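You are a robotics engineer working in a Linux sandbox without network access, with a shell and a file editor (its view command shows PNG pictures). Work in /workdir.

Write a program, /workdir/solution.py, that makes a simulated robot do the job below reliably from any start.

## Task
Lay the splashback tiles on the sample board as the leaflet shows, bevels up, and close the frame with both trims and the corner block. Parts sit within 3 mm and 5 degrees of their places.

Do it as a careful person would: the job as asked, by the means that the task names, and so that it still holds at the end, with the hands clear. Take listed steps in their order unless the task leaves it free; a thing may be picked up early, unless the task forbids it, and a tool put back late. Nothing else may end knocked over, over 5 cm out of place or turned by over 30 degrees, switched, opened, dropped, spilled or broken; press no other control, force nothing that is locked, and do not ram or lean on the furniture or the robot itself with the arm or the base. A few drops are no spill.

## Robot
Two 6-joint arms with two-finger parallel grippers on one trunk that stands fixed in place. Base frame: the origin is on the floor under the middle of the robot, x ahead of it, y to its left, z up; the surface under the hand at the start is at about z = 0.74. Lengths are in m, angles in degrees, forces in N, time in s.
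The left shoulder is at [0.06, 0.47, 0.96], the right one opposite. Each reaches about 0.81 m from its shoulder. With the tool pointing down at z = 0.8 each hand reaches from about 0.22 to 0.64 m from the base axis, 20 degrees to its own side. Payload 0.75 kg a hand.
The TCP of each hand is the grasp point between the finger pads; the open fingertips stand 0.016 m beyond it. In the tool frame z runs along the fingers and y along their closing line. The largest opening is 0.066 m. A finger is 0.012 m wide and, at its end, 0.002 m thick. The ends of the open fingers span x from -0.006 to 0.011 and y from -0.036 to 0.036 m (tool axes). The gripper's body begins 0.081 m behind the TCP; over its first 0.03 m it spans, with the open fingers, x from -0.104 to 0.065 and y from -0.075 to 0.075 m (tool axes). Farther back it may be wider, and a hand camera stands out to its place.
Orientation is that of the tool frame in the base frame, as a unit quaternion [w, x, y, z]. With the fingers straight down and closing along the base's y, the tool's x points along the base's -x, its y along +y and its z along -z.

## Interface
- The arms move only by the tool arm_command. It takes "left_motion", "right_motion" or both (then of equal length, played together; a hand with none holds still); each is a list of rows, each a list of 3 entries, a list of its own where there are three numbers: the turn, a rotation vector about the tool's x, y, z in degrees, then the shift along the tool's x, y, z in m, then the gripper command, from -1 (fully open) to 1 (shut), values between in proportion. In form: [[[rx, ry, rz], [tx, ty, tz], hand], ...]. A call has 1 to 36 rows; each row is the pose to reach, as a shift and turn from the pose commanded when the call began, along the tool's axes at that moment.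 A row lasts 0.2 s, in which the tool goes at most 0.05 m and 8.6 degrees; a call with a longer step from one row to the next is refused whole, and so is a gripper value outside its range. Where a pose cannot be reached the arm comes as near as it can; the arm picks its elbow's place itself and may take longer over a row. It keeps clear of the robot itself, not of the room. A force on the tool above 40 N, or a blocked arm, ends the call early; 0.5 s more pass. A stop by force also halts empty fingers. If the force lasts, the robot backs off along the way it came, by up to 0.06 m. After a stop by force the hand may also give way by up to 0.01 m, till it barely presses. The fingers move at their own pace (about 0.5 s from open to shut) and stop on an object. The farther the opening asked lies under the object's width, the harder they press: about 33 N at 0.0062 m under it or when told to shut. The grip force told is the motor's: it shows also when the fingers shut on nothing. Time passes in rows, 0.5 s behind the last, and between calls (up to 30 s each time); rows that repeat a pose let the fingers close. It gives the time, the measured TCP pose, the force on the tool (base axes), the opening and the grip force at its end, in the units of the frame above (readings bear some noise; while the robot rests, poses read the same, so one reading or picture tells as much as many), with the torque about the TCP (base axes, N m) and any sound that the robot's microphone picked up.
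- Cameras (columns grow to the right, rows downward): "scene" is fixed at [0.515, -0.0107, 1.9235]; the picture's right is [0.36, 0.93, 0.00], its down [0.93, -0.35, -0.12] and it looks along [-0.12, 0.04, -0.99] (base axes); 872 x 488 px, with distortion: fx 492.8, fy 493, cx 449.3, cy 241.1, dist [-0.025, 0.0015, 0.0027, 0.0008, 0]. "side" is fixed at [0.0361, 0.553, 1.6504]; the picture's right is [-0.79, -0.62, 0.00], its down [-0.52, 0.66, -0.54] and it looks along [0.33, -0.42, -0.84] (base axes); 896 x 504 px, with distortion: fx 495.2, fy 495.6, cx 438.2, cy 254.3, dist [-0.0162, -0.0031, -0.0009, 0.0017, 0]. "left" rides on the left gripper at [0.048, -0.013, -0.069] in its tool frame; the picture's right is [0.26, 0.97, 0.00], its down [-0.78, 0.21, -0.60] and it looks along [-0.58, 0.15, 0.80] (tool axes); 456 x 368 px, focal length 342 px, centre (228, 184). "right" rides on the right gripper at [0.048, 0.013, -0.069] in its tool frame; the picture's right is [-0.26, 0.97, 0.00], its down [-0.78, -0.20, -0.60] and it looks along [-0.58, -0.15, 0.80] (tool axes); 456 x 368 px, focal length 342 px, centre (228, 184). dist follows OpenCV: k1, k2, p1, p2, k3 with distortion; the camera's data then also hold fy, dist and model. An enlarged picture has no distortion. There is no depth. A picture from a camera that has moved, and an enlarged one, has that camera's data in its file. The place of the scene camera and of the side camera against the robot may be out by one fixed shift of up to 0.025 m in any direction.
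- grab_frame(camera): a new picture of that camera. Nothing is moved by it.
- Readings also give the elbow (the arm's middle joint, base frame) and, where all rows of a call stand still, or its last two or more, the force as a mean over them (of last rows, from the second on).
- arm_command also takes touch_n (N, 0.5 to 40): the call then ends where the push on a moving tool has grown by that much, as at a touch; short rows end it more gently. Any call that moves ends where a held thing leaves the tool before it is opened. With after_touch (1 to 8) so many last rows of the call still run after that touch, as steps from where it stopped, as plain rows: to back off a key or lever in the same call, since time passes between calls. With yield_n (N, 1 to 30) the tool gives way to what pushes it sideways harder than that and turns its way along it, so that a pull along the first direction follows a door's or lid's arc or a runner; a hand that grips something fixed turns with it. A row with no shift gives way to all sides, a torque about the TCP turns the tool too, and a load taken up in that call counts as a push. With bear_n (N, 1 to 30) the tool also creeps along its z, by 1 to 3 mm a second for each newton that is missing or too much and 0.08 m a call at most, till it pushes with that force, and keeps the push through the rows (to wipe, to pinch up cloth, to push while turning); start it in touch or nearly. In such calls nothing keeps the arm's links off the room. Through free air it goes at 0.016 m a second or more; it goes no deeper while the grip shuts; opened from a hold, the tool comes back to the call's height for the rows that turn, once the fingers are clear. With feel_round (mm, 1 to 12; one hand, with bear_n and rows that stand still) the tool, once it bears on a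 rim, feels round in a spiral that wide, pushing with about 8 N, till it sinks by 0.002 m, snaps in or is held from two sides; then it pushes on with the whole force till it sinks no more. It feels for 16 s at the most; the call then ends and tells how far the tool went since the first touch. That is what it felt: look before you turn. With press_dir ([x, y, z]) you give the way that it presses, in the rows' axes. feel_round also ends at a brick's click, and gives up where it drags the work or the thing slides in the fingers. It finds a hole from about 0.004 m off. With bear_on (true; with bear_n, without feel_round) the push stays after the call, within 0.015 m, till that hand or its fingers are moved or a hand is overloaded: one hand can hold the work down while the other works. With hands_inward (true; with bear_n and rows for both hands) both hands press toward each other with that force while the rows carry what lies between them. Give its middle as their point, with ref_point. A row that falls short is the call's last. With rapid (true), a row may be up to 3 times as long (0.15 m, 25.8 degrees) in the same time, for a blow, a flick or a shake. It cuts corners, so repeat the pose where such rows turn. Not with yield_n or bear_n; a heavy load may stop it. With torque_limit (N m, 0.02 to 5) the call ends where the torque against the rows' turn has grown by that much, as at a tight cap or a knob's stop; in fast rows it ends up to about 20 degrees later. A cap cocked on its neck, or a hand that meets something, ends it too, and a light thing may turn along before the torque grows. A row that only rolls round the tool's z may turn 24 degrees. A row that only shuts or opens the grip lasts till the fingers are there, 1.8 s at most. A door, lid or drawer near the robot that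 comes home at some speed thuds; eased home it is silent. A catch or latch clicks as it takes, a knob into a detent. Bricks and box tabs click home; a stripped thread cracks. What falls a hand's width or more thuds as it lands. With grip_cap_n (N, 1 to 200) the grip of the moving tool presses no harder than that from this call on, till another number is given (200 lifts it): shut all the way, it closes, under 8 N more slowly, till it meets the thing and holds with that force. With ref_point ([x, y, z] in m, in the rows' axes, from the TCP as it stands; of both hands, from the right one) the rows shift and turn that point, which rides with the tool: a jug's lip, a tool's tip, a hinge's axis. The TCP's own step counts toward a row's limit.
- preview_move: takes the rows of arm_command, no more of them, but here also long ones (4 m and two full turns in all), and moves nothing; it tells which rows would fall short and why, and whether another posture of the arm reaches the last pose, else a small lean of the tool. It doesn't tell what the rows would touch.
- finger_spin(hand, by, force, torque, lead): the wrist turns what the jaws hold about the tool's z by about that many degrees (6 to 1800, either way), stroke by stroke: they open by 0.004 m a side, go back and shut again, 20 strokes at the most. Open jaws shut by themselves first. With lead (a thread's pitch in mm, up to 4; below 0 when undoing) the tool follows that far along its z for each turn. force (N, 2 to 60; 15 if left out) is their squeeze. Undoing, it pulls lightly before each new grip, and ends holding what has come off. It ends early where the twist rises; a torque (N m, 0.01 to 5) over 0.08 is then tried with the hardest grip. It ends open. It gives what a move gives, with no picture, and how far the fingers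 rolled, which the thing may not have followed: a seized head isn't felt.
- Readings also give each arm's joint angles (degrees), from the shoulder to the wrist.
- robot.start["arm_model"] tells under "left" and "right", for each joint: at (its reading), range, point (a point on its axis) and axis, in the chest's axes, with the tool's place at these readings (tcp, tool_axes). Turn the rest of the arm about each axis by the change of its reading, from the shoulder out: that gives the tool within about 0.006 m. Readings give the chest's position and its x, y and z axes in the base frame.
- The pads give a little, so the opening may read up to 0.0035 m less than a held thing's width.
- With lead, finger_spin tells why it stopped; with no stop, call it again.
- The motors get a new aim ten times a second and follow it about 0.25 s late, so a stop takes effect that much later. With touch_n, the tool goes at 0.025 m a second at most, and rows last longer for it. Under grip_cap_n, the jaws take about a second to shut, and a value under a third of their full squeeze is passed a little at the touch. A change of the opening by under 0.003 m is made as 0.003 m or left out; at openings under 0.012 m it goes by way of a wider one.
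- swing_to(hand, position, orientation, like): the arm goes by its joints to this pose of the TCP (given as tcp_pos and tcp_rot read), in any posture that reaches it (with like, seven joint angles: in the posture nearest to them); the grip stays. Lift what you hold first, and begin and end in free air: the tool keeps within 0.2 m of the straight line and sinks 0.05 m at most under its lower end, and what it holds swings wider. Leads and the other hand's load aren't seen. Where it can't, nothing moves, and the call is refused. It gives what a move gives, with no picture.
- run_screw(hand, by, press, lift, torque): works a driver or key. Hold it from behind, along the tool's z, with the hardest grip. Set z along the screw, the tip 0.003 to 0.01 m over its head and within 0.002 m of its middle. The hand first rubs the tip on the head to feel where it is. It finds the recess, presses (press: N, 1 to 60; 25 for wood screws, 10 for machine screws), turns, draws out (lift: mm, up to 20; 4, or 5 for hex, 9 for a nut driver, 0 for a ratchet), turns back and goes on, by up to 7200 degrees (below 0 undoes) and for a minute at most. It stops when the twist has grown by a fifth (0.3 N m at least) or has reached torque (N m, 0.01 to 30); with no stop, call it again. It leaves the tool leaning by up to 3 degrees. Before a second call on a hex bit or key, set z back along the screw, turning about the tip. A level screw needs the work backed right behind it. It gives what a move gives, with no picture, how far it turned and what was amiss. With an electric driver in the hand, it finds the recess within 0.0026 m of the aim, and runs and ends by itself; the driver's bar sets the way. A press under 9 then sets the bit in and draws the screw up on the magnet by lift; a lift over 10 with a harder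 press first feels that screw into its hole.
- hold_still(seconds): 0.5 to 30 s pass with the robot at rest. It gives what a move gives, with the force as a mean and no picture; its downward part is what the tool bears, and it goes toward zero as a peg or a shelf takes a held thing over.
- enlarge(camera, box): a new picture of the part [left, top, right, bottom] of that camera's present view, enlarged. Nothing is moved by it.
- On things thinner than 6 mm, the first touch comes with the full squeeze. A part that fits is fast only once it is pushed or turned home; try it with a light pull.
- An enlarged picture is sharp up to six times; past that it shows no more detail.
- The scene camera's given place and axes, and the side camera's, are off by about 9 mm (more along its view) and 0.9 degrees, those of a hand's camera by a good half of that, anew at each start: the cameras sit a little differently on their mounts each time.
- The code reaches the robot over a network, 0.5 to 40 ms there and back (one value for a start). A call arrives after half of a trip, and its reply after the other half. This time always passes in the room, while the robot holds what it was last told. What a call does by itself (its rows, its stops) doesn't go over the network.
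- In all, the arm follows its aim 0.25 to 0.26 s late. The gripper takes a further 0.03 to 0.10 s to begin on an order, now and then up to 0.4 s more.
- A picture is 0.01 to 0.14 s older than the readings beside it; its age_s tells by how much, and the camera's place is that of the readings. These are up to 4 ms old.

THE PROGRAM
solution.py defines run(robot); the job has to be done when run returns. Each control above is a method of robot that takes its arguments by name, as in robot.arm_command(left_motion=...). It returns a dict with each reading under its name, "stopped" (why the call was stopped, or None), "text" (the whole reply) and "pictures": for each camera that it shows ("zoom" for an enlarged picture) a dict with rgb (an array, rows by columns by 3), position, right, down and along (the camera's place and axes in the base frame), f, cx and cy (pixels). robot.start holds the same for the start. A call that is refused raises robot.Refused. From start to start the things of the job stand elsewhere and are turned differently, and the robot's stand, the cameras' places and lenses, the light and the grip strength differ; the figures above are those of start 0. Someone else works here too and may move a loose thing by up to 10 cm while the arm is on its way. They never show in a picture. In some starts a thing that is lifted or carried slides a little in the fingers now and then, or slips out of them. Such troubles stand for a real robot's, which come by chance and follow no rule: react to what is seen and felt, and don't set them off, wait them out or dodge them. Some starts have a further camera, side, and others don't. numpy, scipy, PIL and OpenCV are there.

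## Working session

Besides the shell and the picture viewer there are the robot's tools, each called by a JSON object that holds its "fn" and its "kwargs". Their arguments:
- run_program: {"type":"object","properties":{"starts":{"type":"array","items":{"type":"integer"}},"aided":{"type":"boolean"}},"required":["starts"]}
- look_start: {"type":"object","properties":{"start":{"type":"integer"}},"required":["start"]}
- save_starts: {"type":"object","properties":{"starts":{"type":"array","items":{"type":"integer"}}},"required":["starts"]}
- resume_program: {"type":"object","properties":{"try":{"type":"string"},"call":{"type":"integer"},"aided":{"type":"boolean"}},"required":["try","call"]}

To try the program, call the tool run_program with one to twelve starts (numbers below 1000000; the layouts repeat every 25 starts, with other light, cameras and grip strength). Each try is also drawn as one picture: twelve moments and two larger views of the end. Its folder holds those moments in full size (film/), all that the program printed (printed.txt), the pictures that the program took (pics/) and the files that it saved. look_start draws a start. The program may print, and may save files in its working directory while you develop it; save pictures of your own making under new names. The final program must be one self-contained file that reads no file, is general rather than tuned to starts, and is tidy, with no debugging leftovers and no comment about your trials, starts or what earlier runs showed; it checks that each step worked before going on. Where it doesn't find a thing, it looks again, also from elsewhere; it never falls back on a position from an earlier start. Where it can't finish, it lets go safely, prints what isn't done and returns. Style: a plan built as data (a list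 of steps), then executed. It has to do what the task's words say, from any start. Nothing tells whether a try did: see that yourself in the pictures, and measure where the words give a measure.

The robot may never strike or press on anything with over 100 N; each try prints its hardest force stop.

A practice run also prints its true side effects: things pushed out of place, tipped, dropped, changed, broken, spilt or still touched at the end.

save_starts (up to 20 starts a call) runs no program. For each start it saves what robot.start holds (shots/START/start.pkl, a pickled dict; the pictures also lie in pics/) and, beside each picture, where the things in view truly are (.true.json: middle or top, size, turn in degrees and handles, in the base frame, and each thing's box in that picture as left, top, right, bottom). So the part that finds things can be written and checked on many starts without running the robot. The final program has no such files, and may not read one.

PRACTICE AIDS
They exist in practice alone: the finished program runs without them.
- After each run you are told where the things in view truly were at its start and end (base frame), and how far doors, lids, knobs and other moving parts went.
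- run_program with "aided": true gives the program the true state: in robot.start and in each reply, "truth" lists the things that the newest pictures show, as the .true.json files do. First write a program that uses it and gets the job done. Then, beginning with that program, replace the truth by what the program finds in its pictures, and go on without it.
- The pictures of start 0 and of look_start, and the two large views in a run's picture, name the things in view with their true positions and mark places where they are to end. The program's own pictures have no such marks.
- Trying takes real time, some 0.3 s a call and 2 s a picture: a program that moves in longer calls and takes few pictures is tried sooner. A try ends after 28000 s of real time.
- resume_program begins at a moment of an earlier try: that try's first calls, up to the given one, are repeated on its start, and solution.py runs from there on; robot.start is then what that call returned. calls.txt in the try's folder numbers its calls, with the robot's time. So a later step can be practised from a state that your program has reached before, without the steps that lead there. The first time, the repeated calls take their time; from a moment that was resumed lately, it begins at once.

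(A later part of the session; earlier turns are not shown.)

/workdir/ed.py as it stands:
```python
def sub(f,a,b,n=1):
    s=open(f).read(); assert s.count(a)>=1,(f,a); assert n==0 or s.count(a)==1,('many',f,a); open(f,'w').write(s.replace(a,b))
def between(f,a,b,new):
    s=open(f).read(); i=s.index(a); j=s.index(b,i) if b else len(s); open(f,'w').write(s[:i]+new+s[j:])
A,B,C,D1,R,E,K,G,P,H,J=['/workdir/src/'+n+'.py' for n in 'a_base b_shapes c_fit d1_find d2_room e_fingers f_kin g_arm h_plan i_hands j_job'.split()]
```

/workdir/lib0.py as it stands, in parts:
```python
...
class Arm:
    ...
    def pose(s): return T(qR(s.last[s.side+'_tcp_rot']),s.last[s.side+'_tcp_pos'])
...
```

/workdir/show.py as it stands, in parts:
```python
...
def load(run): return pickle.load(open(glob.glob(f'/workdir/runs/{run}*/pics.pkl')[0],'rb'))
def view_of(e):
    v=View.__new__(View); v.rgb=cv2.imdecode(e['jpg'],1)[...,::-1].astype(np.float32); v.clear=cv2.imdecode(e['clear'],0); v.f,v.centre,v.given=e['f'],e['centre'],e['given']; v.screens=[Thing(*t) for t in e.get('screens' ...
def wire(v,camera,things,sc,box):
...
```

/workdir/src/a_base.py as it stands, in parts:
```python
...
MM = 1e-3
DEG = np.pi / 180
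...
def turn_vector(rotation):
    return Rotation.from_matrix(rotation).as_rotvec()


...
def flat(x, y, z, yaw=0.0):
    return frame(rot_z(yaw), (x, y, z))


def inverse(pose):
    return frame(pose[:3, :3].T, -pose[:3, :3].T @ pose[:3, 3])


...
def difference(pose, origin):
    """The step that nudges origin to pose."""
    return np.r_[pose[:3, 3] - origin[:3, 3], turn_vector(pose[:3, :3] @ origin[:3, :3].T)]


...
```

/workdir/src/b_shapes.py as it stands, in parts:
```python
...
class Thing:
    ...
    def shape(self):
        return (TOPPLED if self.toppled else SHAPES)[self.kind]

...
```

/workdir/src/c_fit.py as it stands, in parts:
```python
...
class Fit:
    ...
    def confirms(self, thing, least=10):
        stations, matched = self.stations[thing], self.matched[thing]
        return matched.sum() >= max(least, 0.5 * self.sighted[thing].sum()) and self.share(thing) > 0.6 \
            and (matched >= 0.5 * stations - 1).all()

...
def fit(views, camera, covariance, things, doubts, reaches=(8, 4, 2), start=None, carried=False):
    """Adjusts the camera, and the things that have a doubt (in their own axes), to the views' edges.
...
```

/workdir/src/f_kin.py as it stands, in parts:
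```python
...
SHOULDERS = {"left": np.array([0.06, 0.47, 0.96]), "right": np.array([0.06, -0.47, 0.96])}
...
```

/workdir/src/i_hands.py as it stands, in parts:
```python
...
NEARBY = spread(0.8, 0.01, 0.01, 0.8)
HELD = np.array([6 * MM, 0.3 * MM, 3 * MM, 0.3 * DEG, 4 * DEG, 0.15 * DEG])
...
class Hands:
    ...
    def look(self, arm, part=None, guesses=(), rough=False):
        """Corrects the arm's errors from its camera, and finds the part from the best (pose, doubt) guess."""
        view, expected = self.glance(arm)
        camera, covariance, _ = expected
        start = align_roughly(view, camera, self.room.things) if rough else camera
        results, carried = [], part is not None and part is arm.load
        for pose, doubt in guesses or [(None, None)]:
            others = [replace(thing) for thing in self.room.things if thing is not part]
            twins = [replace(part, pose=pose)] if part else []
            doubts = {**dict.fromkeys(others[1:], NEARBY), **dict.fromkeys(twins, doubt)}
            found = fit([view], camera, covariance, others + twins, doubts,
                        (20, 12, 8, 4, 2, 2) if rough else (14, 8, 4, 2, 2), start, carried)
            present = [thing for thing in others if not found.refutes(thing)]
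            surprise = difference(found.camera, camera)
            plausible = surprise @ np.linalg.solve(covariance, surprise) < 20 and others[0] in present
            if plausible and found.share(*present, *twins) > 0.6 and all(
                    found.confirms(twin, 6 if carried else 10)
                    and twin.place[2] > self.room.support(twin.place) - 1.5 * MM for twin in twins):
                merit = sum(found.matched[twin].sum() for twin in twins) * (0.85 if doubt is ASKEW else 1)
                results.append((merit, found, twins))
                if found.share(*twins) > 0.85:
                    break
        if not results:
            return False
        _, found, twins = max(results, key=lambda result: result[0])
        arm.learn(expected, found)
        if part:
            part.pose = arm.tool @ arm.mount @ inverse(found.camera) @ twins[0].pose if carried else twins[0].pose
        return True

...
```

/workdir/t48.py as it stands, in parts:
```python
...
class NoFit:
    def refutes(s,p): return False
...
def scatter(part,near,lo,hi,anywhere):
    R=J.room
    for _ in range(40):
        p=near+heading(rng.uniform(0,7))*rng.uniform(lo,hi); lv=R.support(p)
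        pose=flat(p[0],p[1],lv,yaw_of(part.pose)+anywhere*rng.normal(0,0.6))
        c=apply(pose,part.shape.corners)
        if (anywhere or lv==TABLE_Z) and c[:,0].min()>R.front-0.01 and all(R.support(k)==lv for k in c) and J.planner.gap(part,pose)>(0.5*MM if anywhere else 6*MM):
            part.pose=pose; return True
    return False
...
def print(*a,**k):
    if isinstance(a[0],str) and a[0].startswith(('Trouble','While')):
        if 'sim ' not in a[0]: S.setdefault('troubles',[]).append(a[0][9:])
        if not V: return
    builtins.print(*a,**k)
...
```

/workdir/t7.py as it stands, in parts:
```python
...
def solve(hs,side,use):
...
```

```bash
cd /workdir && cat show.py | head -30; python3 show.py 030_start118 55 56 57 && cp v/a.jpg v/b.jpg && python3 show.py 030_start114 54 && python3 - <<'E'
import cv2,numpy as np
a=cv2.imread('v/b.jpg'); b=cv2.imread('v/a.jpg'); print(a.shape,b.shape)
E
cat src/c_fit.py
```

```text
# python3 show.py rundir i j k ...  -> v/a.jpg  (overlay of logged looks; suffix b = before fit, r = raw)
from devlib import *
import sys
def load(run): return pickle.load(open(glob.glob(f'/workdir/runs/{run}*/pics.pkl')[0],'rb'))
def view_of(e):
    v=View.__new__(View); v.rgb=cv2.imdecode(e['jpg'],1)[...,::-1].astype(np.float32); v.clear=cv2.imdecode(e['clear'],0); v.f,v.centre,v.given=e['f'],e['centre'],e['given']; v.screens=[Thing(*t) for t in e.get('screens',[])]; return v
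def wire(v,camera,things,sc,box):
    x0,y0,x1,y1=box
    im=cv2.resize(np.ascontiguousarray(v.rgb[y0:y1,x0:x1,::-1]).astype(np.uint8),None,fx=sc,fy=sc,interpolation=cv2.INTER_CUBIC)
    for k,t in enumerate(things):
        for s in t.shape.solids:
            for j in (1,2):
                P=s.points[:,j]
                if np.isnan(P).any(): continue
                for p in v.project(camera,apply(t.pose,P)):
                    cv2.circle(im,tuple(np.int32(np.round(((p-(x0,y0)+0.5)*sc-0.5)*16)).tolist()),18,[(0,255,255),(0,255,0),(0,0,255),(255,255,0),(255,0,255)][k%5],-1,cv2.LINE_AA,4)
    return im
if __name__=='__main__':
    L=load(sys.argv[1]); ims=[]
    for a in sys.argv[2:]:
        e=L[int(a.rstrip('br'))]; v=view_of(e); b=a.endswith('b')
        sc=(1.5 if len(sys.argv)<7 else 1) if v.rgb.shape[1]<500 else 0.8
        if a.endswith('r'): im=cv2.resize(v.rgb[...,::-1].astype(np.uint8),None,fx=sc,fy=sc,interpolation=cv2.INTER_CUBIC)
        else: im=overlay(v,e['camera0' if b else 'camera'],[Thing(*t) for t in e['before' if b else 'after']],2,sc)
        cv2.putText(im,a+' '+e['tag'],(4,16),0,0.55,(0,255,255),1); ims.append(im)
    h=max(i.shape[0] for i in ims); w=max(i.shape[1] for i in ims); c=min(len(ims),max(1,1400//w))
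    ims=[np.pad(i,((0,h-i.shape[0]),(0,w-i.shape[1]),(0,0))) for i in ims]; ims+=[ims[0]*0]*(-len(ims)%c)
    cv2.imwrite('v/a.jpg',np.vstack([np.hstack(ims[k:k+c]) for k in range(0,len(ims),c)]),[1,88])
(1104, 1368, 3) (552, 684, 3)


# ---------------------------------------------------------------- fitting models to pictures

class View:
    """An undistorted picture, the pixels of it that are of use, and screens that may hide the work."""

    def __init__(self, picture):
        self.rgb = picture["rgb"].astype(np.float32)
        self.f, self.centre = picture["f"], np.array([picture["cx"], picture["cy"]]) - 0.5
        axes = np.array([picture[name] for name in ("right", "down", "along")], float).T
        self.given = frame(Rotation.from_matrix(axes).as_matrix(), picture["position"])
        self.clear, self.screens = np.ones(self.rgb.shape[:2], np.uint8), []

    def project(self, camera, points):
        local = (points - camera[:3, 3]) @ camera[:3, :3]
        return self.centre + self.f * local[..., :2] / np.maximum(local[..., 2:], 1e-3)

    def rays(self, camera, pixels):
        local = np.c_[(pixels - self.centre) / self.f, np.ones(len(pixels))]
        return unit(local @ camera[:3, :3].T)

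    def hide(self, camera, points):
        outline = cv2.convexHull(np.clip(self.project(camera, points), -2e4, 2e4).astype(np.int32))
        cv2.fillConvexPoly(self.clear, outline, 0)

    def sample(self, pixels, image=None):
        """Values of the image at pixels (rows by columns by 2); zero outside it."""
        image = self.rgb if image is None else image
        return cv2.remap(image, pixels.astype(np.float32), None, cv2.INTER_LINEAR)

    def shows(self, pixels):
        if pixels.size == 0:
            return np.zeros(pixels.shape[:-1], bool)
        pixels = np.nan_to_num(pixels, nan=-9.0)
        return self.sample(pixels.reshape(-1, 1, 2), self.clear).reshape(pixels.shape[:-1]) > 0


def tint_of(rgb):
    logs = np.log(rgb + 6.0)
    return logs[..., :2] - logs[..., 1:]


def cast(eye, rays, things, inset=0.0):
    """Distance to the first solid along each ray, and that solid's tint."""
    distance = np.full(len(rays), np.inf)
    tints = np.tile(TINTS["wood"], (len(rays), 1))
    for thing in things:
        origin = (eye - thing.place) @ thing.pose[:3, :3]
        local = rays @ thing.pose[:3, :3]
        for solid in thing.shape.solids:
            if solid.tint == "hole":
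                continue
            to_middle = solid.middle - origin
            near = np.flatnonzero(to_middle @ to_middle - (local @ to_middle) ** 2 < solid.radius ** 2)
            rate = local[near] @ solid.normals.T
            at = (solid.offsets - inset - solid.normals @ origin) / np.where(rate == 0, 1e-12, rate)
            enter = np.where(rate < 0, at, -np.inf).max(1)
            leave = np.where(rate >= 0, at, np.inf).min(1)
            hit = (enter < leave) & (enter > 0) & (enter < distance[near])
            distance[near[hit]] = enter[hit]
            tints[near[hit]] = TINTS[solid.tint]
    return distance, tints


@dataclass
class Edges:
    """Model points, each with the pixel and the normal of the picture edge found for it.

    A seam, or a side seen against its own tint, may show no edge; all other points are firm.
    """
    view: View
    owner: np.ndarray
    end: np.ndarray
    local: np.ndarray
    pixel: np.ndarray
    normal: np.ndarray
    weight: np.ndarray
    firm: np.ndarray


def find_edges(view, camera, things, reach):
    """Seeks every visible side of the things within reach pixels of where it is expected.

    A side shows up to three parallel lines (foot, shoulder, top of the bevel), which are sought
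    together, and only where the tint changes across them as the model says it should.
    """
    solids = [(i, thing, solid) for i, thing in enumerate(things) for solid in thing.shape.solids]
    owner = np.concatenate([np.full(len(s.points), i) for i, _, s in solids])
    end = np.concatenate([np.abs(s.outward[:, 0]) > 0.5 for _, _, s in solids])
    local = np.concatenate([s.points for _, _, s in solids])
    points = np.concatenate([apply(t.pose, s.points) for _, t, s in solids])
    along = np.concatenate([s.along @ t.pose[:3, :3].T for _, t, s in solids])
    inside = np.concatenate([np.tile(TINTS.get(s.tint, (np.nan, np.nan)), (len(s.points), 1))
                             for _, _, s in solids])
    eye = camera[:3, 3]
    pixels = view.project(camera, points)
    keep = view.shows(pixels[:, 1]) & ((points[:, 1] - eye) @ camera[:3, 2] > 0.03)
    owner, end, local, points, along, inside, pixels = (
        a[keep] for a in (owner, end, local, points, along, inside, pixels))
    rays = np.nan_to_num(points - eye).reshape(-1, 3)
    first, _ = cast(eye, unit(rays), things + view.screens, 0.3 * MM)
    seen = (first > np.linalg.norm(rays, axis=1)).reshape(-1, 3) & ~np.isnan(points[..., 0])
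    keep = seen[:, 1]
    owner, end, local, points, along, inside, pixels, seen = (
        a[keep] for a in (owner, end, local, points, along, inside, pixels, seen))
    pixel = pixels[:, 1]
    if len(pixel) == 0:
        return Edges(view, owner, end, local[:, 1], pixel, pixel, np.zeros(0), end)
    tangent = unit(view.project(camera, points[:, 1] + along * MM) - pixel)
    normal = np.c_[-tangent[:, 1], tangent[:, 0]]
    lines = np.where(seen, np.nan_to_num(((pixels - pixel[:, None]) * normal[:, None]).sum(-1)), 0)
    seen &= np.abs(lines) < 30
    lines = np.where(seen, lines, 0)
    outer = np.maximum(lines[:, 0], 0) + 2.5
    past = view.rays(camera, pixel + normal * outer[:, None])
    distance, outside = cast(eye, past, things + view.screens)
    abutting = eye[2] + past[:, 2] * distance > points[:, 0, 2] + 3 * MM

    pad = int(np.abs(lines).max()) + 6
    steps = np.arange(-reach - pad, reach + pad + 0.1, 0.5)
    track = pixel[:, None] + normal[:, None] * steps[None, :, None]
    profile = sum(view.sample(track + t * tangent[:, None]) for t in (-1.5, -0.5, 0.5, 1.5)) / 4
    free = view.sample(track, view.clear.astype(np.float32))
    slope = np.zeros(track.shape[:2], np.float32)
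    slope[:, 2:-2] = np.linalg.norm(profile[:, 4:] - profile[:, :-4], axis=-1)
    slope = cv2.GaussianBlur(slope, (5, 1), 1.0) / (profile.mean((1, 2))[:, None] + 30)
    strength = np.sqrt(slope + 0.02) - np.sqrt(0.02)
    shifts = np.arange(-reach, reach + 0.1, 0.5)
    rows = np.tile(np.arange(len(pixel))[:, None], (1, len(shifts)))

    def at(image, offset):
        return view.sample(np.dstack([(shifts + offset[:, None] - steps[0]) * 2, rows]), image)

    score = sum(at(strength, lines[:, k]) * seen[:, k:k + 1] for k in range(3))
    within, beyond = at(profile, np.full(len(pixel), -2.0)), at(profile, outer)
    step = np.nan_to_num(outside - inside)
    size = np.linalg.norm(step, axis=1)[:, None]
    change = tint_of(beyond) - tint_of(within)
    share = (change * step[:, None]).sum(-1) / (size ** 2 + 1e-9)
    agreement = np.where(size > 0.1, np.clip((share - 0.15) / 0.4, 0, 1), 0.5)
    contrast = np.abs(np.log((beyond.sum(-1) + 20) / (within.sum(-1) + 20)))
    agreement = np.where(np.isnan(inside[:, :1]), np.minimum(contrast / 0.4, 1), agreement)
    score *= agreement * (at(free, np.full(len(pixel), -3.0)) > 0.99) * (at(free, outer + 1) > 0.99)
    best = np.argmax(score * np.exp(-0.5 * (shifts / reach) ** 2), 1)
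    index = np.arange(len(best))
    left, peak, right = (score[index, np.clip(best + k, 0, len(shifts) - 1)] for k in (-1, 0, 1))
    fine = 0.5 * (left - right) / np.minimum(left - 2 * peak + right, -1e-6)
    shift = shifts[best] + 0.5 * np.clip(fine, -1, 1)
    weight = np.clip((peak - 0.08) / 0.3, 0, 1) * (best > 0) * (best < len(shifts) - 1)
    firm = (size[:, 0] > 0.1) & ~abutting | np.isnan(inside[:, 0])
    return Edges(view, owner, end, local[:, 1], pixel + normal * shift[:, None], normal, weight, firm)


@dataclass
class Fit:
    """For each thing, its stations [long sides, ends]: those in sight, those that tell, those on an edge."""
    camera: np.ndarray
    covariance: np.ndarray
    sighted: dict
    stations: dict
    matched: dict

    def share(self, *things):
        """The part of the things' visible outlines that lies on edges of the picture."""
        return sum(self.matched[t].sum() for t in things) / max(sum(self.stations[t].sum() for t in things), 1)

    def confirms(self, thing, least=10):
        stations, matched = self.stations[thing], self.matched[thing]
        return matched.sum() >= max(least, 0.5 * self.sighted[thing].sum()) and self.share(thing) > 0.6 \
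            and (matched >= 0.5 * stations - 1).all()

    def refutes(self, thing):
        return self.stations[thing].sum() >= 20 and self.share(thing) < 0.35


def fit(views, camera, covariance, things, doubts, reaches=(8, 4, 2), start=None, carried=False):
    """Adjusts the camera, and the things that have a doubt (in their own axes), to the views' edges.

    If the last thing is carried along with the camera, its doubt is that of its place in the hand.
    """
    free = [thing for thing in things if thing in doubts]
    priors = [camera] + [thing.pose for thing in free]
    axes = [block_diag(t.pose[:3, :3], t.pose[:3, :3]) / doubts[t] for t in free]
    information = block_diag(np.linalg.inv(covariance), *(a @ a.T for a in axes))
    if carried:
        link = np.eye(len(information))
        link[-6:, :6] = -rates(lambda step: nudged(camera, step) @ inverse(camera) @ priors[-1], np.zeros(6))
        information = link.T @ information @ link
    column = np.array([6 + 6 * free.index(t) if t in free else -1 for t in things])
    camera = camera if start is None else start
    for reach in reaches:
        found = [find_edges(view, camera, things, reach) for view in views]
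        for scale in (reach, reach / 2, reach / 3, reach / 3):
            now = [camera] + [thing.pose for thing in free]
            matrix = information.copy()
            pull = -information @ np.concatenate([difference(a, b) for a, b in zip(now, priors)])
            poses = np.array([thing.pose for thing in things])
            counts = np.zeros((3, len(things), 2))
            for edges in found:
                view, owner = edges.view, edges.owner
                arm = np.einsum("nij,nj->ni", poses[owner, :3, :3], edges.local)
                points = arm + poses[owner, :3, 3]
                seen = (points - camera[:3, 3]) @ camera[:3, :3]
                miss = ((view.project(camera, points) - edges.pixel) * edges.normal).sum(1)
                rate = np.c_[edges.normal, -(edges.normal * seen[:, :2]).sum(1) / seen[:, 2]]
                rate = rate * view.f / seen[:, 2:] @ camera[:3, :3].T
                jacobian = np.zeros((len(miss), len(pull)))
                jacobian[:, :6] = -np.c_[rate, np.cross(points - camera[:3, 3], rate)]
                moving = np.flatnonzero(column[owner] >= 0)
                jacobian[moving[:, None], column[owner[moving], None] + np.arange(6)] = \
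                    np.c_[rate, np.cross(arm, rate)][moving]
                weight = edges.weight * (edges.firm | (edges.weight > 0.45))
                weight /= (1 + (miss / scale) ** 2) ** 2 * max(scale, 1.0) ** 2
                matrix += jacobian.T @ (jacobian * weight[:, None])
                pull -= jacobian.T @ (weight * miss)
                hit = (edges.weight > 0.15) & (np.abs(miss) < np.maximum(1.2, 0.45 * MM * view.f / seen[:, 2]))
                for count, counted in zip(counts, (True, edges.firm | hit, hit)):
                    np.add.at(count, (owner, edges.end.astype(int)), counted)
            step = np.linalg.solve(matrix, pull).reshape(-1, 6)
            camera = nudged(camera, step[0])
            for thing, own in zip(free, step[1:]):
                thing.pose = nudged(thing.pose, own)
    return Fit(camera, np.linalg.inv(matrix)[:6, :6], *(dict(zip(things, count)) for count in counts))


def align_roughly(view, camera, things, step=5, margin=14):
    """The camera, turned so that the tints of the model lie best on those of the picture."""
    height, width = (n // step for n in view.clear.shape)
    columns, rows = (np.arange(-margin, n + margin) * step + (step - 1) / 2 for n in (width, height))
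    pixels = np.dstack(np.meshgrid(columns, rows))
    _, tints = cast(camera[:3, 3], view.rays(camera, pixels.reshape(-1, 2)), things + view.screens)
    model = cv2.GaussianBlur(np.float32(tints.reshape(pixels.shape)), (0, 0), 1.0)
    inner = pixels[margin:-margin, margin:-margin]
    seen = tint_of(view.sample(inner, cv2.blur(view.rgb, (step, step))))
    score = cv2.matchTemplate(model, seen, cv2.TM_CCOEFF_NORMED, mask=np.float32(view.shows(inner)))
    row, column = np.unravel_index(np.argmax(np.nan_to_num(score, nan=-1, posinf=-1, neginf=-1)), score.shape)
    right, down = (np.array([column, row]) - margin) * step / view.f * 0.9
    return camera @ frame(turn([-down, right, 0]))
```

```bash
cd /workdir && python3 - <<'E'
import cv2,numpy as np
a=cv2.imread('v/b.jpg'); b=cv2.imread('v/a.jpg'); a[552:,684:]=b; cv2.imwrite('v/c.jpg',a,[1,85])
E
```

```text
(no output)
```

View /workdir/v/c.jpg

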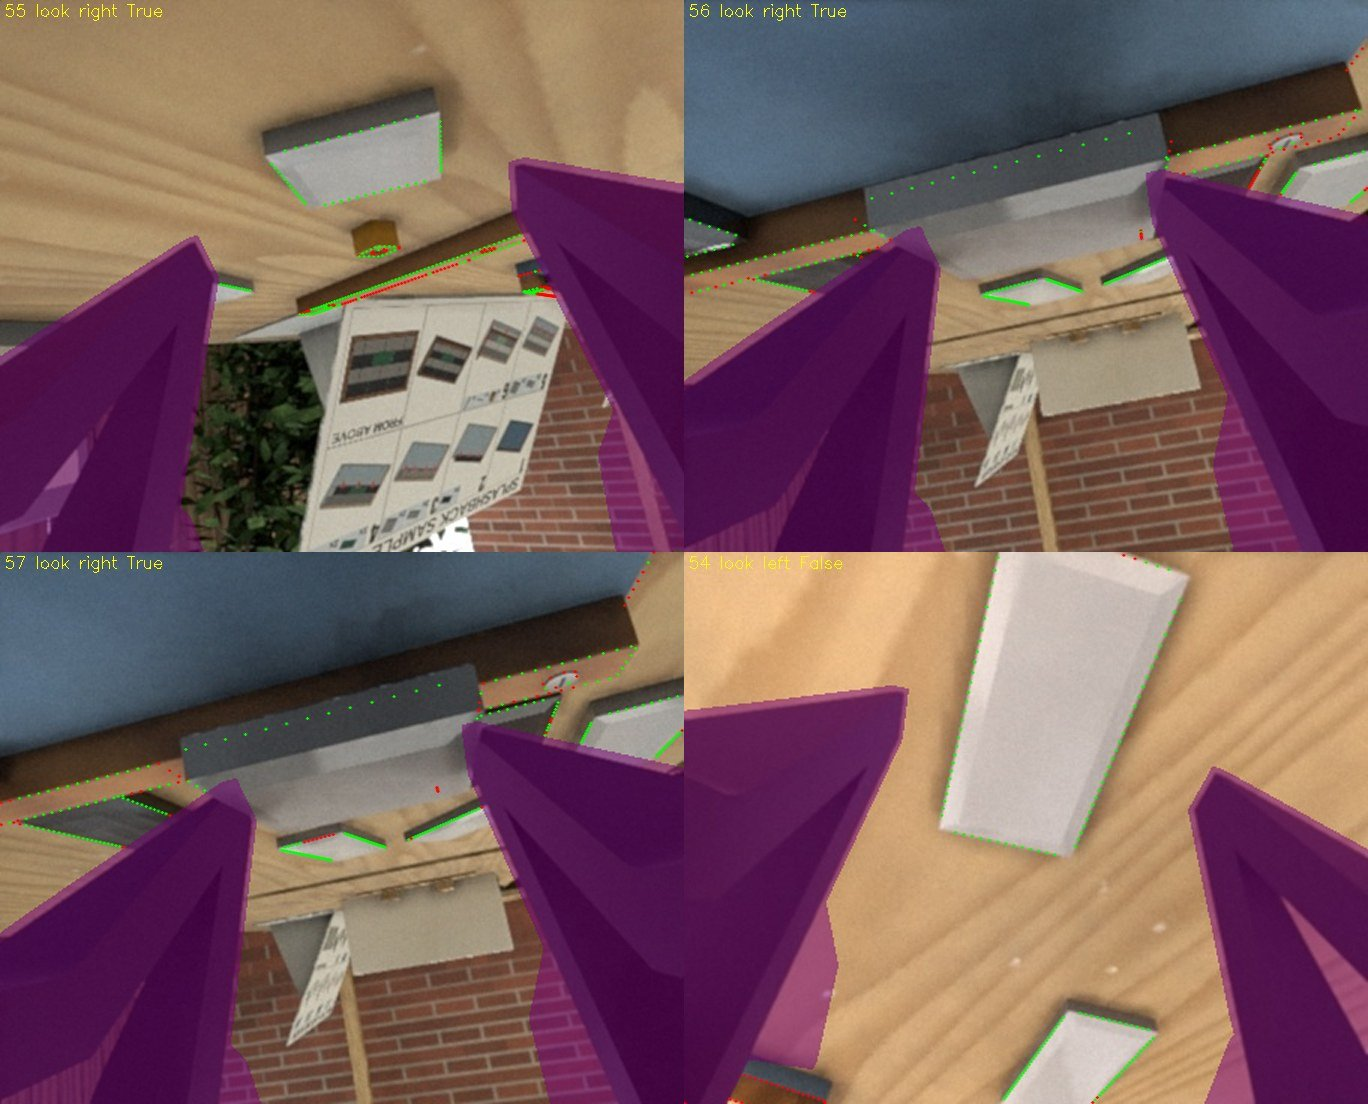

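```bash
cd /workdir && cat > t50.py <<'E'
from show import *
L=load(sys.argv[1]); e=L[int(sys.argv[2])]; v=view_of(e); off=float(sys.argv[3]); ims=[]
for slide in (0,-6,6):
    th=[Thing(*t) for t in e['before']]; part=th[-1]; part.pose=part.pose@flat((slide-off)*MM,0,0); g=part.pose.copy()
    doubt=HELD*(1,1,1,1,min(part.shape.size[0]/0.05,1),1)
    f=fit([v],e['camera0'],e['covariance'],th,{**dict.fromkeys(th[1:-1],NEARBY),part:doubt},(14,8,4,2,2),e['camera0'],True)
    rel=inverse(g)@e['camera0']@inverse(f.camera)@part.pose
    print(slide,f.matched[part],f.stations[part],f.sighted[part],f.confirms(part,6),rel[:3,3]/MM,turn_vector(rel[:3,:3])/DEG)
    ims.append(wire(v,f.camera,[part],2.2,(90,50,350,210)))
th=[Thing(*t) for t in e['before']]; part=th[-1]; part.pose=part.pose@flat(-off*MM,0,0)
ims.append(wire(v,e['camera0'],[part],2.2,(90,50,350,210)))
cv2.imwrite('v/a.jpg',np.vstack([np.hstack(ims[:2]),np.hstack(ims[2:])]))
E
python3 t50.py 030_start118 56 -6
```

```text
0 [ 4. 13.] [ 5. 13.] [ 6. 13.] True [ 1.82  0.02 -0.14] [ 0.06 -0.46 -0.01]
-6 [ 6. 13.] [ 8. 13.] [ 8. 13.] True [-3.05  0.08 -0.13] [ 0.02 -1.19 -0.  ]
6 [6. 0.] [ 6. 12.] [ 8. 12.] False [-0.01 -0.02  0.31] [-0.    0.33 -0.  ]
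```

View /workdir/v/a.jpg

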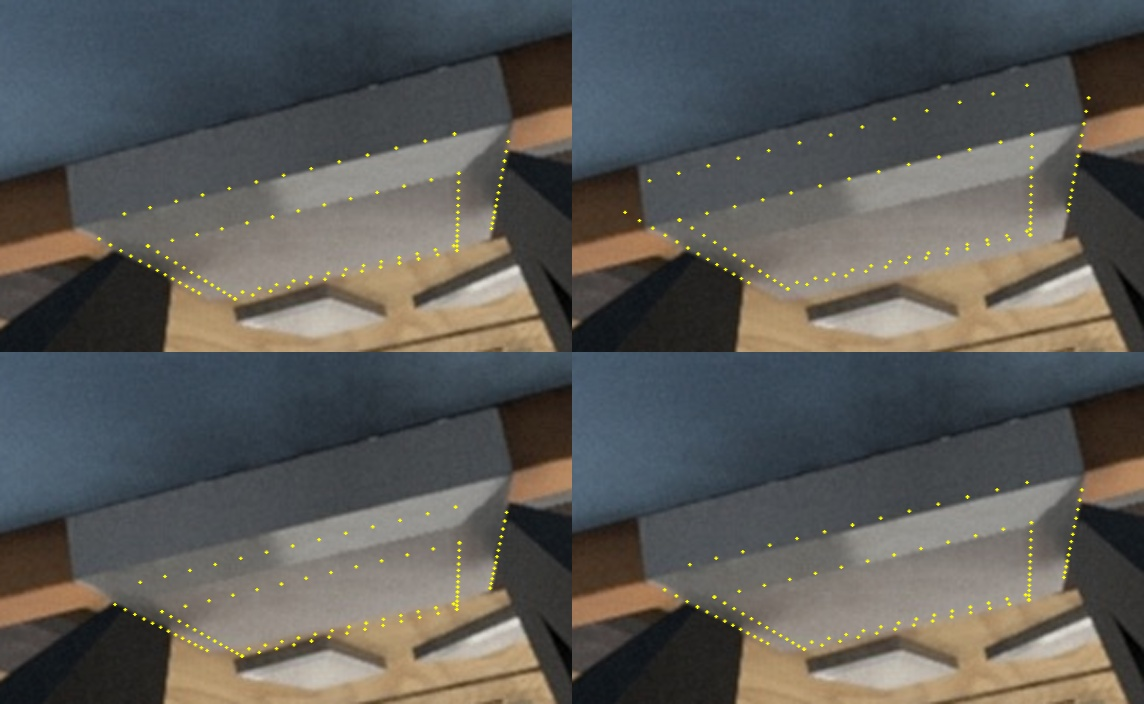

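```bash
cd /workdir && python3 - <<'E'
from ed import *
sub(H,'''            present = [thing for thing in others if not found.refutes(thing)]
            surprise = difference(found.camera, camera)
            plausible = surprise @ np.linalg.solve(covariance, surprise) < 20 and others[0] in present
''','''            present = others[:1] + [thing for thing in others[1:] if not found.refutes(thing)]
            surprise = difference(found.camera, camera)
            plausible = surprise @ np.linalg.solve(covariance, surprise) < 20
''')
sub(H,'''                results.append((merit, found, twins))''','''                results.append((merit * (0.7 if carried and results else 1), found, twins))''')
sub('t48.py','''c[:,0].min()>R.front-0.01 and''','''c[:,0].min()>R.front-0.01 and min(np.hypot(*(p-s)[:2]) for s in SHOULDERS.values())<0.735 and''')
E
sleep 420; wc -l v/simr.txt; grep -v " OK " v/simr.txt | cut -c1-200; grep " OK " v/simr.txt | grep troubles | cut -c1-250; grep -E "head: -" v/simr.txt | cut -c1-80
```

```text
111 v/simr.txt
206 FAIL t 90 {calls: 499, head: 33, carry: 19, maxcost: 4.8, push: 24, pushcost: 1.4, relay: 4, moved: 3, drag: 3, troubles: [no short trim can be reached., no short trim can be reached., no short tr
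231 FAIL t 47 {calls: 323, head: 44, carry: 10, maxcost: 4.9, push: 18, pushcost: 1.5, relay: 2, moved: 1, drag: 1, troubles: [no black tile can be reached., no black tile can be reached., no black ti
251 FAIL t 40 {calls: 318, head: 15, carry: 12, maxcost: 4.2, push: 16, pushcost: 0.3, relay: 2, drag: 1, moved: 1, troubles: [no half tile can be reached., no half tile can be reached., no half tile 
279 FAIL t 39 {calls: 352, head: 12, carry: 14, maxcost: 4.7, push: 16, pushcost: 0.3, relay: 3, moved: 2, slips: 1, troubles: [no grey tile can be reached., no grey tile can be reached., no grey tile
212 OK t 53 {calls: 405, head: -12, carry: 17, maxcost: 5.5, push: 16, pushcost:
262 OK t 49 {calls: 420, head: -13, carry: 17, maxcost: 4.1, push: 17, pushcost:
295 OK t 27 {calls: 399, head: -1, carry: 19, maxcost: 4.8, push: 15, pushcost: 
308 OK t 68 {calls: 429, head: -8, carry: 18, maxcost: 4.5, push: 20, pushcost: 
```

```bash
cd /workdir && python3 t49.py 279 | cut -c1-600; python3 t48.py v 212 | grep -B1 -A1 '!!' | cut -c1-260 | head -20; python3 t48.py v 308 | grep -B1 -A1 '!!' | cut -c1-260 | head
```

```text
the grey tile in row 4, place 3
[('grey tile', [0.832, 0.241], 160), ('long trim', [0.385, -0.171], 87), ('short trim', [0.637, -0.433], 167), ('corner block', [0.337, -0.307], 75)]
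spots 8 puts [('r', 0), ('r', 1), ('r', 2), ('r', 3), ('r', 4), ('r', 5), ('r', 6), ('r', 7)]
takes [0.83 0.24 0.74] []
    push right [15.2  3. ] cost 0.3 tilt 25 lean 0.36 flat -0.05
   !! head 0 left ['carry', 'carry', 'take', 'descend', 'glide'] load None from [0.24 0.49 0.8 ] to [0.24 0.49 0.76] ends [11, 0]
   !! head -6 left ['carry', 'carry', 'put', 'put', 'travel'] load black tile from [0.24 0.49 0.76] to [0.37 0.12 0.8 ] ends [-6, 101]
  carry left black tile [229. 505.] -> [-136.1  -51.9] cost 5.5 tilt 43 off -13
--
    push right [16.2  1.4] cost 0.6 tilt 15 lean 0.22 flat 0.02
   !! head -12 left ['carry', 'carry', 'put', 'put', 'travel'] load grey tile from [0.24 0.35 0.76] to [0.32 0.01 0.8 ] ends [-12, 57]
  carry left grey tile [229. 355.] -> [-186.2 -199.7] cost 2.2 tilt 30 off 0
   !! head 2 right ['<genexpr>', 'do', 'prepare', 'calibrate', 'travel'] load None from [ 0.35 -0.24  0.86] to [ 0.26 -0.39  0.84] ends [48, 2]
  carry left black tile [610. 227.] -> [-50.8 -53.5] cost 2.1 tilt 37 off 0
--
    push right [ 1.9 25. ] cost 0.3 tilt 25 lean 0.41 flat 0.03
   !! head -8 right ['do', 'lay', 'fetch', 'bear', 'bear_on'] load None from [ 0.76 -0.27  0.76] to [ 0.69 -0.31  0.73] ends [7, 34]
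  drag half tile [ 0.77 -0.28] [-0.05 -0.03  0.  ] 46
```

```bash
cd /workdir && cat src/a_base.py src/b_shapes.py src/d1_find.py src/e_fingers.py; awk 'length>120{print FILENAME":"FNR": "length}' src/*.py; python3 -m pyflakes --version 2>&1 | head -1
```

```text
"""Lays the splashback sample: four rows of tiles, then the corner block and both trims."""
import itertools
from dataclasses import dataclass, replace
from functools import cached_property, partial

import cv2
import numpy as np
from scipy.linalg import block_diag
from scipy.optimize import linprog
from scipy.spatial.transform import Rotation

MM = 1e-3
DEG = np.pi / 180
TABLE_Z = 0.74
UP = np.array([0.0, 0.0, 1.0])


# ---------------------------------------------------------------- geometry

def turn(vector):
    return cv2.Rodrigues(np.asarray(vector, float))[0]


def turn_vector(rotation):
    return Rotation.from_matrix(rotation).as_rotvec()


def rot_x(a):
    c, s = np.cos(a), np.sin(a)
    return np.array([[1, 0, 0], [0, c, -s], [0, s, c]])


def rot_y(a):
    c, s = np.cos(a), np.sin(a)
    return np.array([[c, 0, s], [0, 1, 0], [-s, 0, c]])


def rot_z(a):
    c, s = np.cos(a), np.sin(a)
    return np.array([[c, -s, 0], [s, c, 0], [0, 0, 1]])


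def frame(rotation=None, place=(0, 0, 0)):
    pose = np.eye(4)
    if rotation is not None:
        pose[:3, :3] = rotation
    pose[:3, 3] = place
    return pose


def flat(x, y, z, yaw=0.0):
    return frame(rot_z(yaw), (x, y, z))


def inverse(pose):
    return frame(pose[:3, :3].T, -pose[:3, :3].T @ pose[:3, 3])


def apply(pose, points):
    return np.asarray(points) @ pose[:3, :3].T + pose[:3, 3]


def shifted(pose, shift):
    return frame(pose[:3, :3], pose[:3, 3] + shift)


def nudged(pose, step):
    """The pose moved by step: a shift, then a turn about its own origin, both in outer axes."""
    return frame(turn(step[3:]) @ pose[:3, :3], pose[:3, 3] + step[:3])


def difference(pose, origin):
    """The step that nudges origin to pose."""
    return np.r_[pose[:3, 3] - origin[:3, 3], turn_vector(pose[:3, :3] @ origin[:3, :3].T)]


def rates(function, values):
    """How the pose that the function gives changes with each of the values."""
    pose = function(values)
    return np.array([difference(function(values + step), pose) / 1e-6 for step in np.eye(len(values)) * 1e-6]).T


def yaw_of(pose):
    return np.arctan2(pose[1, 0], pose[0, 0])


def wrap(angle, period=2 * np.pi):
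    return (angle + period / 2) % period - period / 2


def unit(vector):
    return vector / (np.linalg.norm(vector, axis=-1, keepdims=True) + 1e-12)


def heading(angle):
    return np.array([np.cos(angle), np.sin(angle), 0.0])


def lattice(xs, ys, zs):
    return list(itertools.product(np.linspace(*xs), np.linspace(*ys), np.linspace(*zs)))


def spread(shift, height, tilt, yaw):
    """Standard deviations of a step, from millimetres and degrees."""
    return np.array([shift * MM, shift * MM, height * MM, tilt * DEG, tilt * DEG, yaw * DEG])


# ---------------------------------------------------------------- the things of the job

# Tints as log(red / green), log(green / blue) under white light.
TINTS = {"wood": (0.20, 0.36), "neutral": (0.0, -0.02), "green": (-0.75, 0.30),
         "blue": (-0.28, -0.22), "oak": (0.34, 0.37), "brass": (0.08, 0.55)}


class Prism:
    """An upright convex solid whose top edge may be bevelled; stations line its sides."""

    def __init__(self, corners, bottom, top, tint, bevel=(0.0, 0.0), pitch=3 * MM):
        corners = np.asarray(corners, float)
        sides = np.roll(corners, -1, 0) - corners
        width, drop = bevel
        self.corners, self.bottom, self.top, self.tint = corners, bottom, top, tint
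        normals, offsets = [UP, -UP], [top, -bottom]
        points, along, outward = [], [], []
        for corner, side in zip(corners, sides):
            length = np.linalg.norm(side)
            tangent = np.r_[side / length, 0.0]
            out = np.cross(tangent, UP)
            start = np.r_[corner, 0.0]
            normals.append(out)
            offsets.append(out @ start)
            if width:
                slope = unit(out * drop + UP * width)
                normals.append(slope)
                offsets.append(slope @ (start + UP * (top - drop)))
            margin = min(length / 2, max(width, 1.5 * MM))
            for t in np.linspace(margin, length - margin, 1 + int((length - 2 * margin) / pitch)):
                foot = start + tangent * t
                crease = foot - out * width + UP * top if width else np.full(3, np.nan)
                points.append([foot + UP * bottom, foot + UP * (top - drop), crease])
                along.append(tangent)
                outward.append(out)
        self.normals, self.offsets = np.array(normals), np.array(offsets)
        self.points, self.along, self.outward = map(np.array, (points, along, outward))
        self.middle = np.r_[corners.mean(0), (bottom + top) / 2]
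        self.radius = np.linalg.norm(np.c_[corners, np.full(len(corners), top)] - self.middle, axis=1).max()

    def depth(self, points):
        """How far each point lies inside; negative outside."""
        return (self.offsets - points @ self.normals.T).min(-1)


def rectangle(x, y, length, width):
    return np.array([(-1, -1), (1, -1), (1, 1), (-1, 1)]) * (length / 2, width / 2) + (x, y)


def circle(x, y, radius, sides=8):
    angles = (np.arange(sides) + 0.5) * 2 * np.pi / sides
    return np.c_[np.cos(angles), np.sin(angles)] * radius / np.cos(np.pi / sides) + (x, y)


@dataclass(eq=False)
class Shape:
    """A thing's solids in its own frame: origin under its middle, x along its length."""
    solids: list
    size: tuple
    holes: tuple = ()

    @property
    def period(self):
        return np.pi / 2 if self.size[0] == self.size[1] else np.pi

    @property
    def turns(self):
        return [flat(0, 0, 0, yaw) for yaw in np.arange(0, 6.2, self.period)]

    @property
    def corners(self):
        return np.c_[self.solids[0].corners, np.zeros(4)]

    @cached_property
    def sole(self):
        """Points all over its underside, closer together than a pin is wide."""
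        xs, ys = (np.linspace(-side / 2, side / 2, int(side / (4 * MM)) + 2) for side in self.size[:2])
        return np.array(list(itertools.product(xs, ys, [4 * MM])))


def tile_shape(length, tint):
    size = (length, TILE_WIDTH, TILE_HEIGHT)
    return Shape([Prism(rectangle(0, 0, *size[:2]), 0, TILE_HEIGHT, tint, BEVEL)], size)


def trim_shape(length, width, tint, holes):
    solids = [Prism(rectangle(0, 0, length, width), 0, TRIM_HEIGHT, tint)]
    solids += [Prism(circle(x, 0, HOLE_RADIUS), TRIM_HEIGHT, TRIM_HEIGHT + 0.05 * MM, "hole")
               for x in holes]
    return Shape(solids, (length, width, TRIM_HEIGHT), holes)


def toppled_shape(shape):
    """A part on its side: a trim with its holes across it, the block with its hole along it."""
    length, width, height = shape.size
    size = (height, width, length) if length == width else (length, height, width)
    return Shape([Prism(rectangle(0, 0, *size[:2]), 0, size[2], shape.solids[0].tint)], size)


def board_shape():
    """Origin: on the table under the inner corner of the two fixed trims; x away, y left."""
    w, top = TRIM_WIDTH, SLAB + 13.1 * MM

    def box(near, far, right, left):
        return np.array([(near, right), (far, right), (far, left), (near, left)]) * MM

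    solids = [Prism(box(-216.9, 15.9, -315.5, 15.9), 0, SLAB, "blue"),
              Prism(box(0.2, 15.8, -313.4, 15.8), SLAB, top, "oak"),
              Prism(box(-214.6, -0.8, 0.2, 15.8), SLAB, top, "oak")]
    solids += [Prism(circle(x, y, PIN_RADIUS), SLAB, SLAB + PIN_HEIGHT, "brass", PIN_TIP)
               for x, y in PINS]
    solids += [Prism(circle(x, y, SCREW_RADIUS), top, top + 0.5 * MM, "neutral") for x, y in SCREWS]
    return Shape(solids, (DEPTH + 2 * w, SPAN + 2 * w, top))


def leaflet_shape():
    """The sheet on its stand, as a wedge: x away, y up, z to the right."""
    side = [(0, 0), (STAND_DEPTH, 0), SHEET_HEIGHT * SHEET_UP[::2]]
    return Shape([Prism(side, -SHEET_WIDTH / 2, SHEET_WIDTH / 2, "neutral")], (STAND_DEPTH, SHEET_HEIGHT, SHEET_WIDTH))


TILE_LENGTH, TILE_WIDTH, TILE_HEIGHT = 98.6 * MM, 49.15 * MM, 9.5 * MM
BEVEL = (6 * MM, 2.3 * MM)
TRIM_WIDTH, TRIM_HEIGHT, HOLE_RADIUS = 16 * MM, 13.4 * MM, 3.7 * MM
DEPTH, SPAN, SLAB = 199 * MM, 297.8 * MM, 11.6 * MM
PIN_RADIUS, PIN_HEIGHT, PIN_TIP = 2.9 * MM, 12 * MM, (1.3 * MM, 1.5 * MM)
LONG_HOLE, SHORT_HOLE = 110 * MM, 70 * MM
SCREW_RADIUS = 4 * MM
NEAR_LINE, RIGHT_LINE = -DEPTH - TRIM_WIDTH / 2, -SPAN - TRIM_WIDTH / 2
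PINS = [(NEAR_LINE, RIGHT_LINE)] + [(NEAR_LINE, -SPAN / 2 + s * LONG_HOLE) for s in (-1, 1)] \
    + [(-DEPTH / 2 + s * SHORT_HOLE, RIGHT_LINE) for s in (-1, 1)]
SHEET_WIDTH, SHEET_HEIGHT, SHEET_LEAN, STAND_DEPTH = 0.42, 0.302, 30 * DEG, 0.195
SHEET_UP = np.array([np.sin(SHEET_LEAN), 0, np.cos(SHEET_LEAN)])
SCREWS = np.array([(8, 8), (8, -148.9), (8, -297.8), (-199, 8)]) * MM
SHAPES = {"black tile": tile_shape(TILE_LENGTH, "neutral"),
          "grey tile": tile_shape(TILE_LENGTH, "neutral"),
          "green tile": tile_shape(TILE_LENGTH, "green"),
          "half tile": tile_shape(TILE_WIDTH, "neutral"),
          "long trim": trim_shape(296.5 * MM, TRIM_WIDTH, "oak", (-LONG_HOLE, LONG_HOLE)),
          "short trim": trim_shape(197.4 * MM, TRIM_WIDTH, "oak", (-SHORT_HOLE, SHORT_HOLE)),
          "corner block": trim_shape(15.5 * MM, 15.5 * MM, "brass", (0.0,)),
          "board": board_shape(),
          "leaflet": leaflet_shape()}
TOPPLED = {kind: toppled_shape(shape) for kind, shape in SHAPES.items() if shape.holes}


@dataclass(eq=False)
class Thing:
    kind: str
    pose: np.ndarray
    toppled: bool = False

    @property
    def shape(self):
        return (TOPPLED if self.toppled else SHAPES)[self.kind]

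    @property
    def place(self):
        return self.pose[:3, 3]


# ---------------------------------------------------------------- finding things on the table

CELL, MAP_Z = 2 * MM, TABLE_Z + 9 * MM


class TableMap:
    """The views laid flat on the table: rows run along x, columns along y."""

    def __init__(self, views, camera, low, high):
        self.low = np.array(low, float)
        xs, ys = (np.arange(a, b, CELL / 2) + CELL / 4 for a, b in zip(low, high))
        xs, ys = xs[:len(xs) // 2 * 2], ys[:len(ys) // 2 * 2]
        grid = np.dstack(np.meshgrid(xs, ys, indexing="ij") + (np.full((len(xs), len(ys)), MAP_Z),))
        rgb, known = np.zeros(grid.shape, np.float32), np.zeros(grid.shape[:2], np.float32)
        for view in sorted(views, key=lambda v: v.f):
            pixels = view.project(camera, grid)
            covered = view.sample(pixels, view.clear.astype(np.float32)) > 0.999
            rgb[covered], known[covered] = view.sample(pixels)[covered], 1
        self.rgb, known = (cv2.resize(a, None, fx=0.5, fy=0.5, interpolation=cv2.INTER_AREA) for a in (rgb, known))
        self.known = known > 0.99
        self.tint = tint_of(self.rgb)
        warm = self.known & (self.tint.sum(-1) > np.percentile(self.tint.sum(-1)[self.known], 50)) \
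            & (self.tint[..., 0] > 0)
        self.tint += np.float32(TINTS["wood"]) - np.median(self.tint[warm], 0)

    def point(self, cell):
        return self.low + (np.array(cell) + 0.5) * CELL

    def cells(self, points):
        return (np.asarray(points)[..., :2] - self.low) / CELL - 0.5

    def likeness(self, tint):
        """1 where the map has this tint, 0 where it is wood or unknown."""
        red, yellow = np.moveaxis(self.tint - np.float32(TINTS["wood"]), -1, 0)
        value = {"neutral": np.minimum(-(red + yellow) / 0.3, (red + 0.42) / 0.1),
                 "green": np.minimum((-red - 0.25) / 0.15, (yellow + 0.45) / 0.1),
                 "blue": np.minimum(-red / 0.3, (-yellow - 0.35) / 0.15),
                 "oak": (red - 0.3 * yellow) / 0.14,
                 "brass": np.minimum((yellow - 1.8 * red) / 0.3, np.minimum(yellow + 0.15, red + 0.35) / 0.1)}[tint]
        return np.clip(value, 0, 1) * self.known

    def search(self, tint, size, yaws, count=1):
        """The best places (score, x, y, yaw) of a rectangle of this tint, set off from around it."""
        likeness = self.likeness(tint).astype(np.float32)
        half = int(np.hypot(*size[:2]) / 2 / CELL) + 6
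        offsets = np.dstack(np.mgrid[-half:half + 1, -half:half + 1]) * CELL
        best, best_yaw = np.full(likeness.shape, -1.0, np.float32), np.zeros(likeness.shape)
        for yaw in yaws:
            out = (np.abs(offsets @ rot_z(yaw)[:2, :2]) - np.array(size[:2]) / 2).max(-1)
            core, ring = out < -1 * MM, (out > 2 * MM) & (out < 8 * MM)
            score = cv2.filter2D(likeness, -1, np.float32(core / core.sum() - ring / ring.sum()),
                                 borderType=cv2.BORDER_REPLICATE)
            best_yaw[score > best] = yaw
            best = np.maximum(best, score)
        places = []
        for _ in range(count):
            cell = np.unravel_index(np.argmax(best), best.shape)
            places.append((float(best[cell]), *self.point(cell), best_yaw[cell]))
            outline = rectangle(0, 0, *np.add(size[:2], size[1] * 0.8))
            self.paint(best, flat(*places[-1][1:3], 0, best_yaw[cell]), outline, -1)
        return places

    def paint(self, image, pose, outline, value):
        corners = apply(pose, np.c_[outline, np.zeros(len(outline))])
        cv2.fillConvexPoly(image, np.int32(np.round(self.cells(corners)[:, ::-1])), value)

    def blank_unchanged(self, before):
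        """Paints as bare wood all that looks as it did before."""
        change = cv2.blur(np.log((self.rgb + 20) / (before + 20)) * self.known[..., None], (2, 2))
        changed = cv2.morphologyEx(np.uint8(np.abs(change).max(-1) > 0.08), cv2.MORPH_CLOSE, np.ones((19, 19)))
        self.tint[changed == 0] = TINTS["wood"]

    def blank(self, pose, solid):
        """Paints a solid that is accounted for as bare wood."""
        middle = solid.corners.mean(0)
        self.paint(self.tint, pose, solid.corners + np.sign(solid.corners - middle) * 2 * MM, TINTS["wood"])


# ---------------------------------------------------------------- the fingers in their camera

TIP = np.array([3.3, 0, 15.7]) * MM
# Outline of a finger as its camera sees it, as (x, y beyond its pad, z) in the tool frame.
FINGER_OUTLINE = np.array([(16.3, 19.7, -25), (8.2, 1.7, 15.7), (8.2, 0, 15.7),
                           (-1.7, 0, 15.7), (-16.3, 4.1, -25)]) * MM
FINGER_BLADE = np.vstack([FINGER_OUTLINE, np.array([(15, 3, -25), (-16, 19, -25), (-24, 7, -48), (20, 30, -48)]) * MM])
FINGER_ROOT = np.array([(14, 1.4, -35), (-10, -2.7, -35), (-24, -2, -40), (14, 20, -35), (-24, 20, -40)]) * MM


def finger(points, sign, width):
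    return (points + (0, width / 2, 0)) * (1, sign, 1)


def outline_stations(width):
    """Points along both fingers' outlines, their directions, and the side that faces outward."""
    points, along, signs = [], [], []
    for sign in (-1, 1):
        corners = finger(FINGER_OUTLINE, sign, width)
        for k, count in ((0, 14), (2, 10), (3, 14)):
            shares = np.linspace(0.12, 0.88, count)[:, None]
            points.append(corners[k] + shares * (corners[k + 1] - corners[k]))
            along.append(np.tile(unit(corners[k + 1] - corners[k]), (count, 1)))
            signs.append(np.full(count, sign))
    return np.concatenate(points), np.concatenate(along), np.concatenate(signs)


def outline_profile(view, mount, width, steps):
    """Brightness across the fingers' outlines, from inside to outside."""
    points, along, signs = outline_stations(width)
    pixels = view.project(mount, points)
    tangent = unit(view.project(mount, points + along * MM) - pixels)
    normal = np.c_[-tangent[:, 1], tangent[:, 0]] * signs[:, None]
    track = pixels[:, None] + normal[:, None] * steps[None, :, None]
    brightness = sum(view.sample(track + t * tangent[:, None]) for t in (-1, 0, 1)).mean(-1) / 3
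    return points, pixels, normal, brightness, view.shows(track).all(1)


def fit_mount(shots, nominal):
    """The camera's pose in the tool frame, from (view, opening) pairs, and the share that fits."""
    def contrast(mount):
        profiles = [outline_profile(view, mount, width, np.array([-5.0, 5.0])) for view, width in shots]
        return sum(np.clip(np.log((b[shown, 1] + 10) / (b[shown, 0] + 10)), -1, 1).sum()
                   for _, _, _, b, shown in profiles)

    offsets = itertools.product(np.arange(-12, 13, 2) * MM, np.arange(-12, 13, 2) * MM, (-8 * MM, 0, 8 * MM))
    mount = max((shifted(nominal, nominal[:3, :3] @ offset) for offset in offsets), key=contrast)
    information = np.diag(spread(5, 5, 0.5, 0.5) ** -2.0)
    for reach in (12, 8, 4, 3, 3):
        steps = np.arange(-reach - 1, reach + 1.1, 0.25)
        matrix, pull, fits = information.copy(), -information @ difference(mount, nominal), []
        for view, width in shots:
            points, pixels, normal, brightness, shown = outline_profile(view, mount, width, steps)
            rise = cv2.GaussianBlur(brightness[:, 8:] - brightness[:, :-8], (7, 1), 1.5)
            dark = brightness[:, :1] + 15
            found = steps[4:-4][np.argmax(rise / (brightness[:, :-8] + 60), 1)]
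            clear = shown & (rise.max(1) > 0.4 * dark[:, 0])
            jacobian = np.array([((view.project(nudged(mount, step), points) - pixels) * normal).sum(1) / 1e-5
                                 for step in np.eye(6) * 1e-5]).T
            weight = clear / (1 + (found / (reach / 2)) ** 2) ** 2
            matrix += jacobian.T @ (jacobian * weight[:, None])
            pull += jacobian.T @ (weight * found)
            fits.append(clear & (np.abs(found) < 1.2))
        mount = nudged(mount, np.linalg.solve(matrix, pull))
    return mount, np.mean(fits)


def hide_fingers(view, mount, width):
    margins = np.array(list(itertools.product((-1, 1), repeat=3))) * 0.7 * MM
    for sign, points in itertools.product((-1, 1), (FINGER_BLADE, FINGER_ROOT)):
        view.hide(mount, (finger(points, sign, width)[:, None] + margins).reshape(-1, 3))
src/h_plan.py:331: 126
src/i_hands.py:132: 122
src/i_hands.py:285: 125
src/j_job.py:120: 121
python3.13: No module named pyflakes
```

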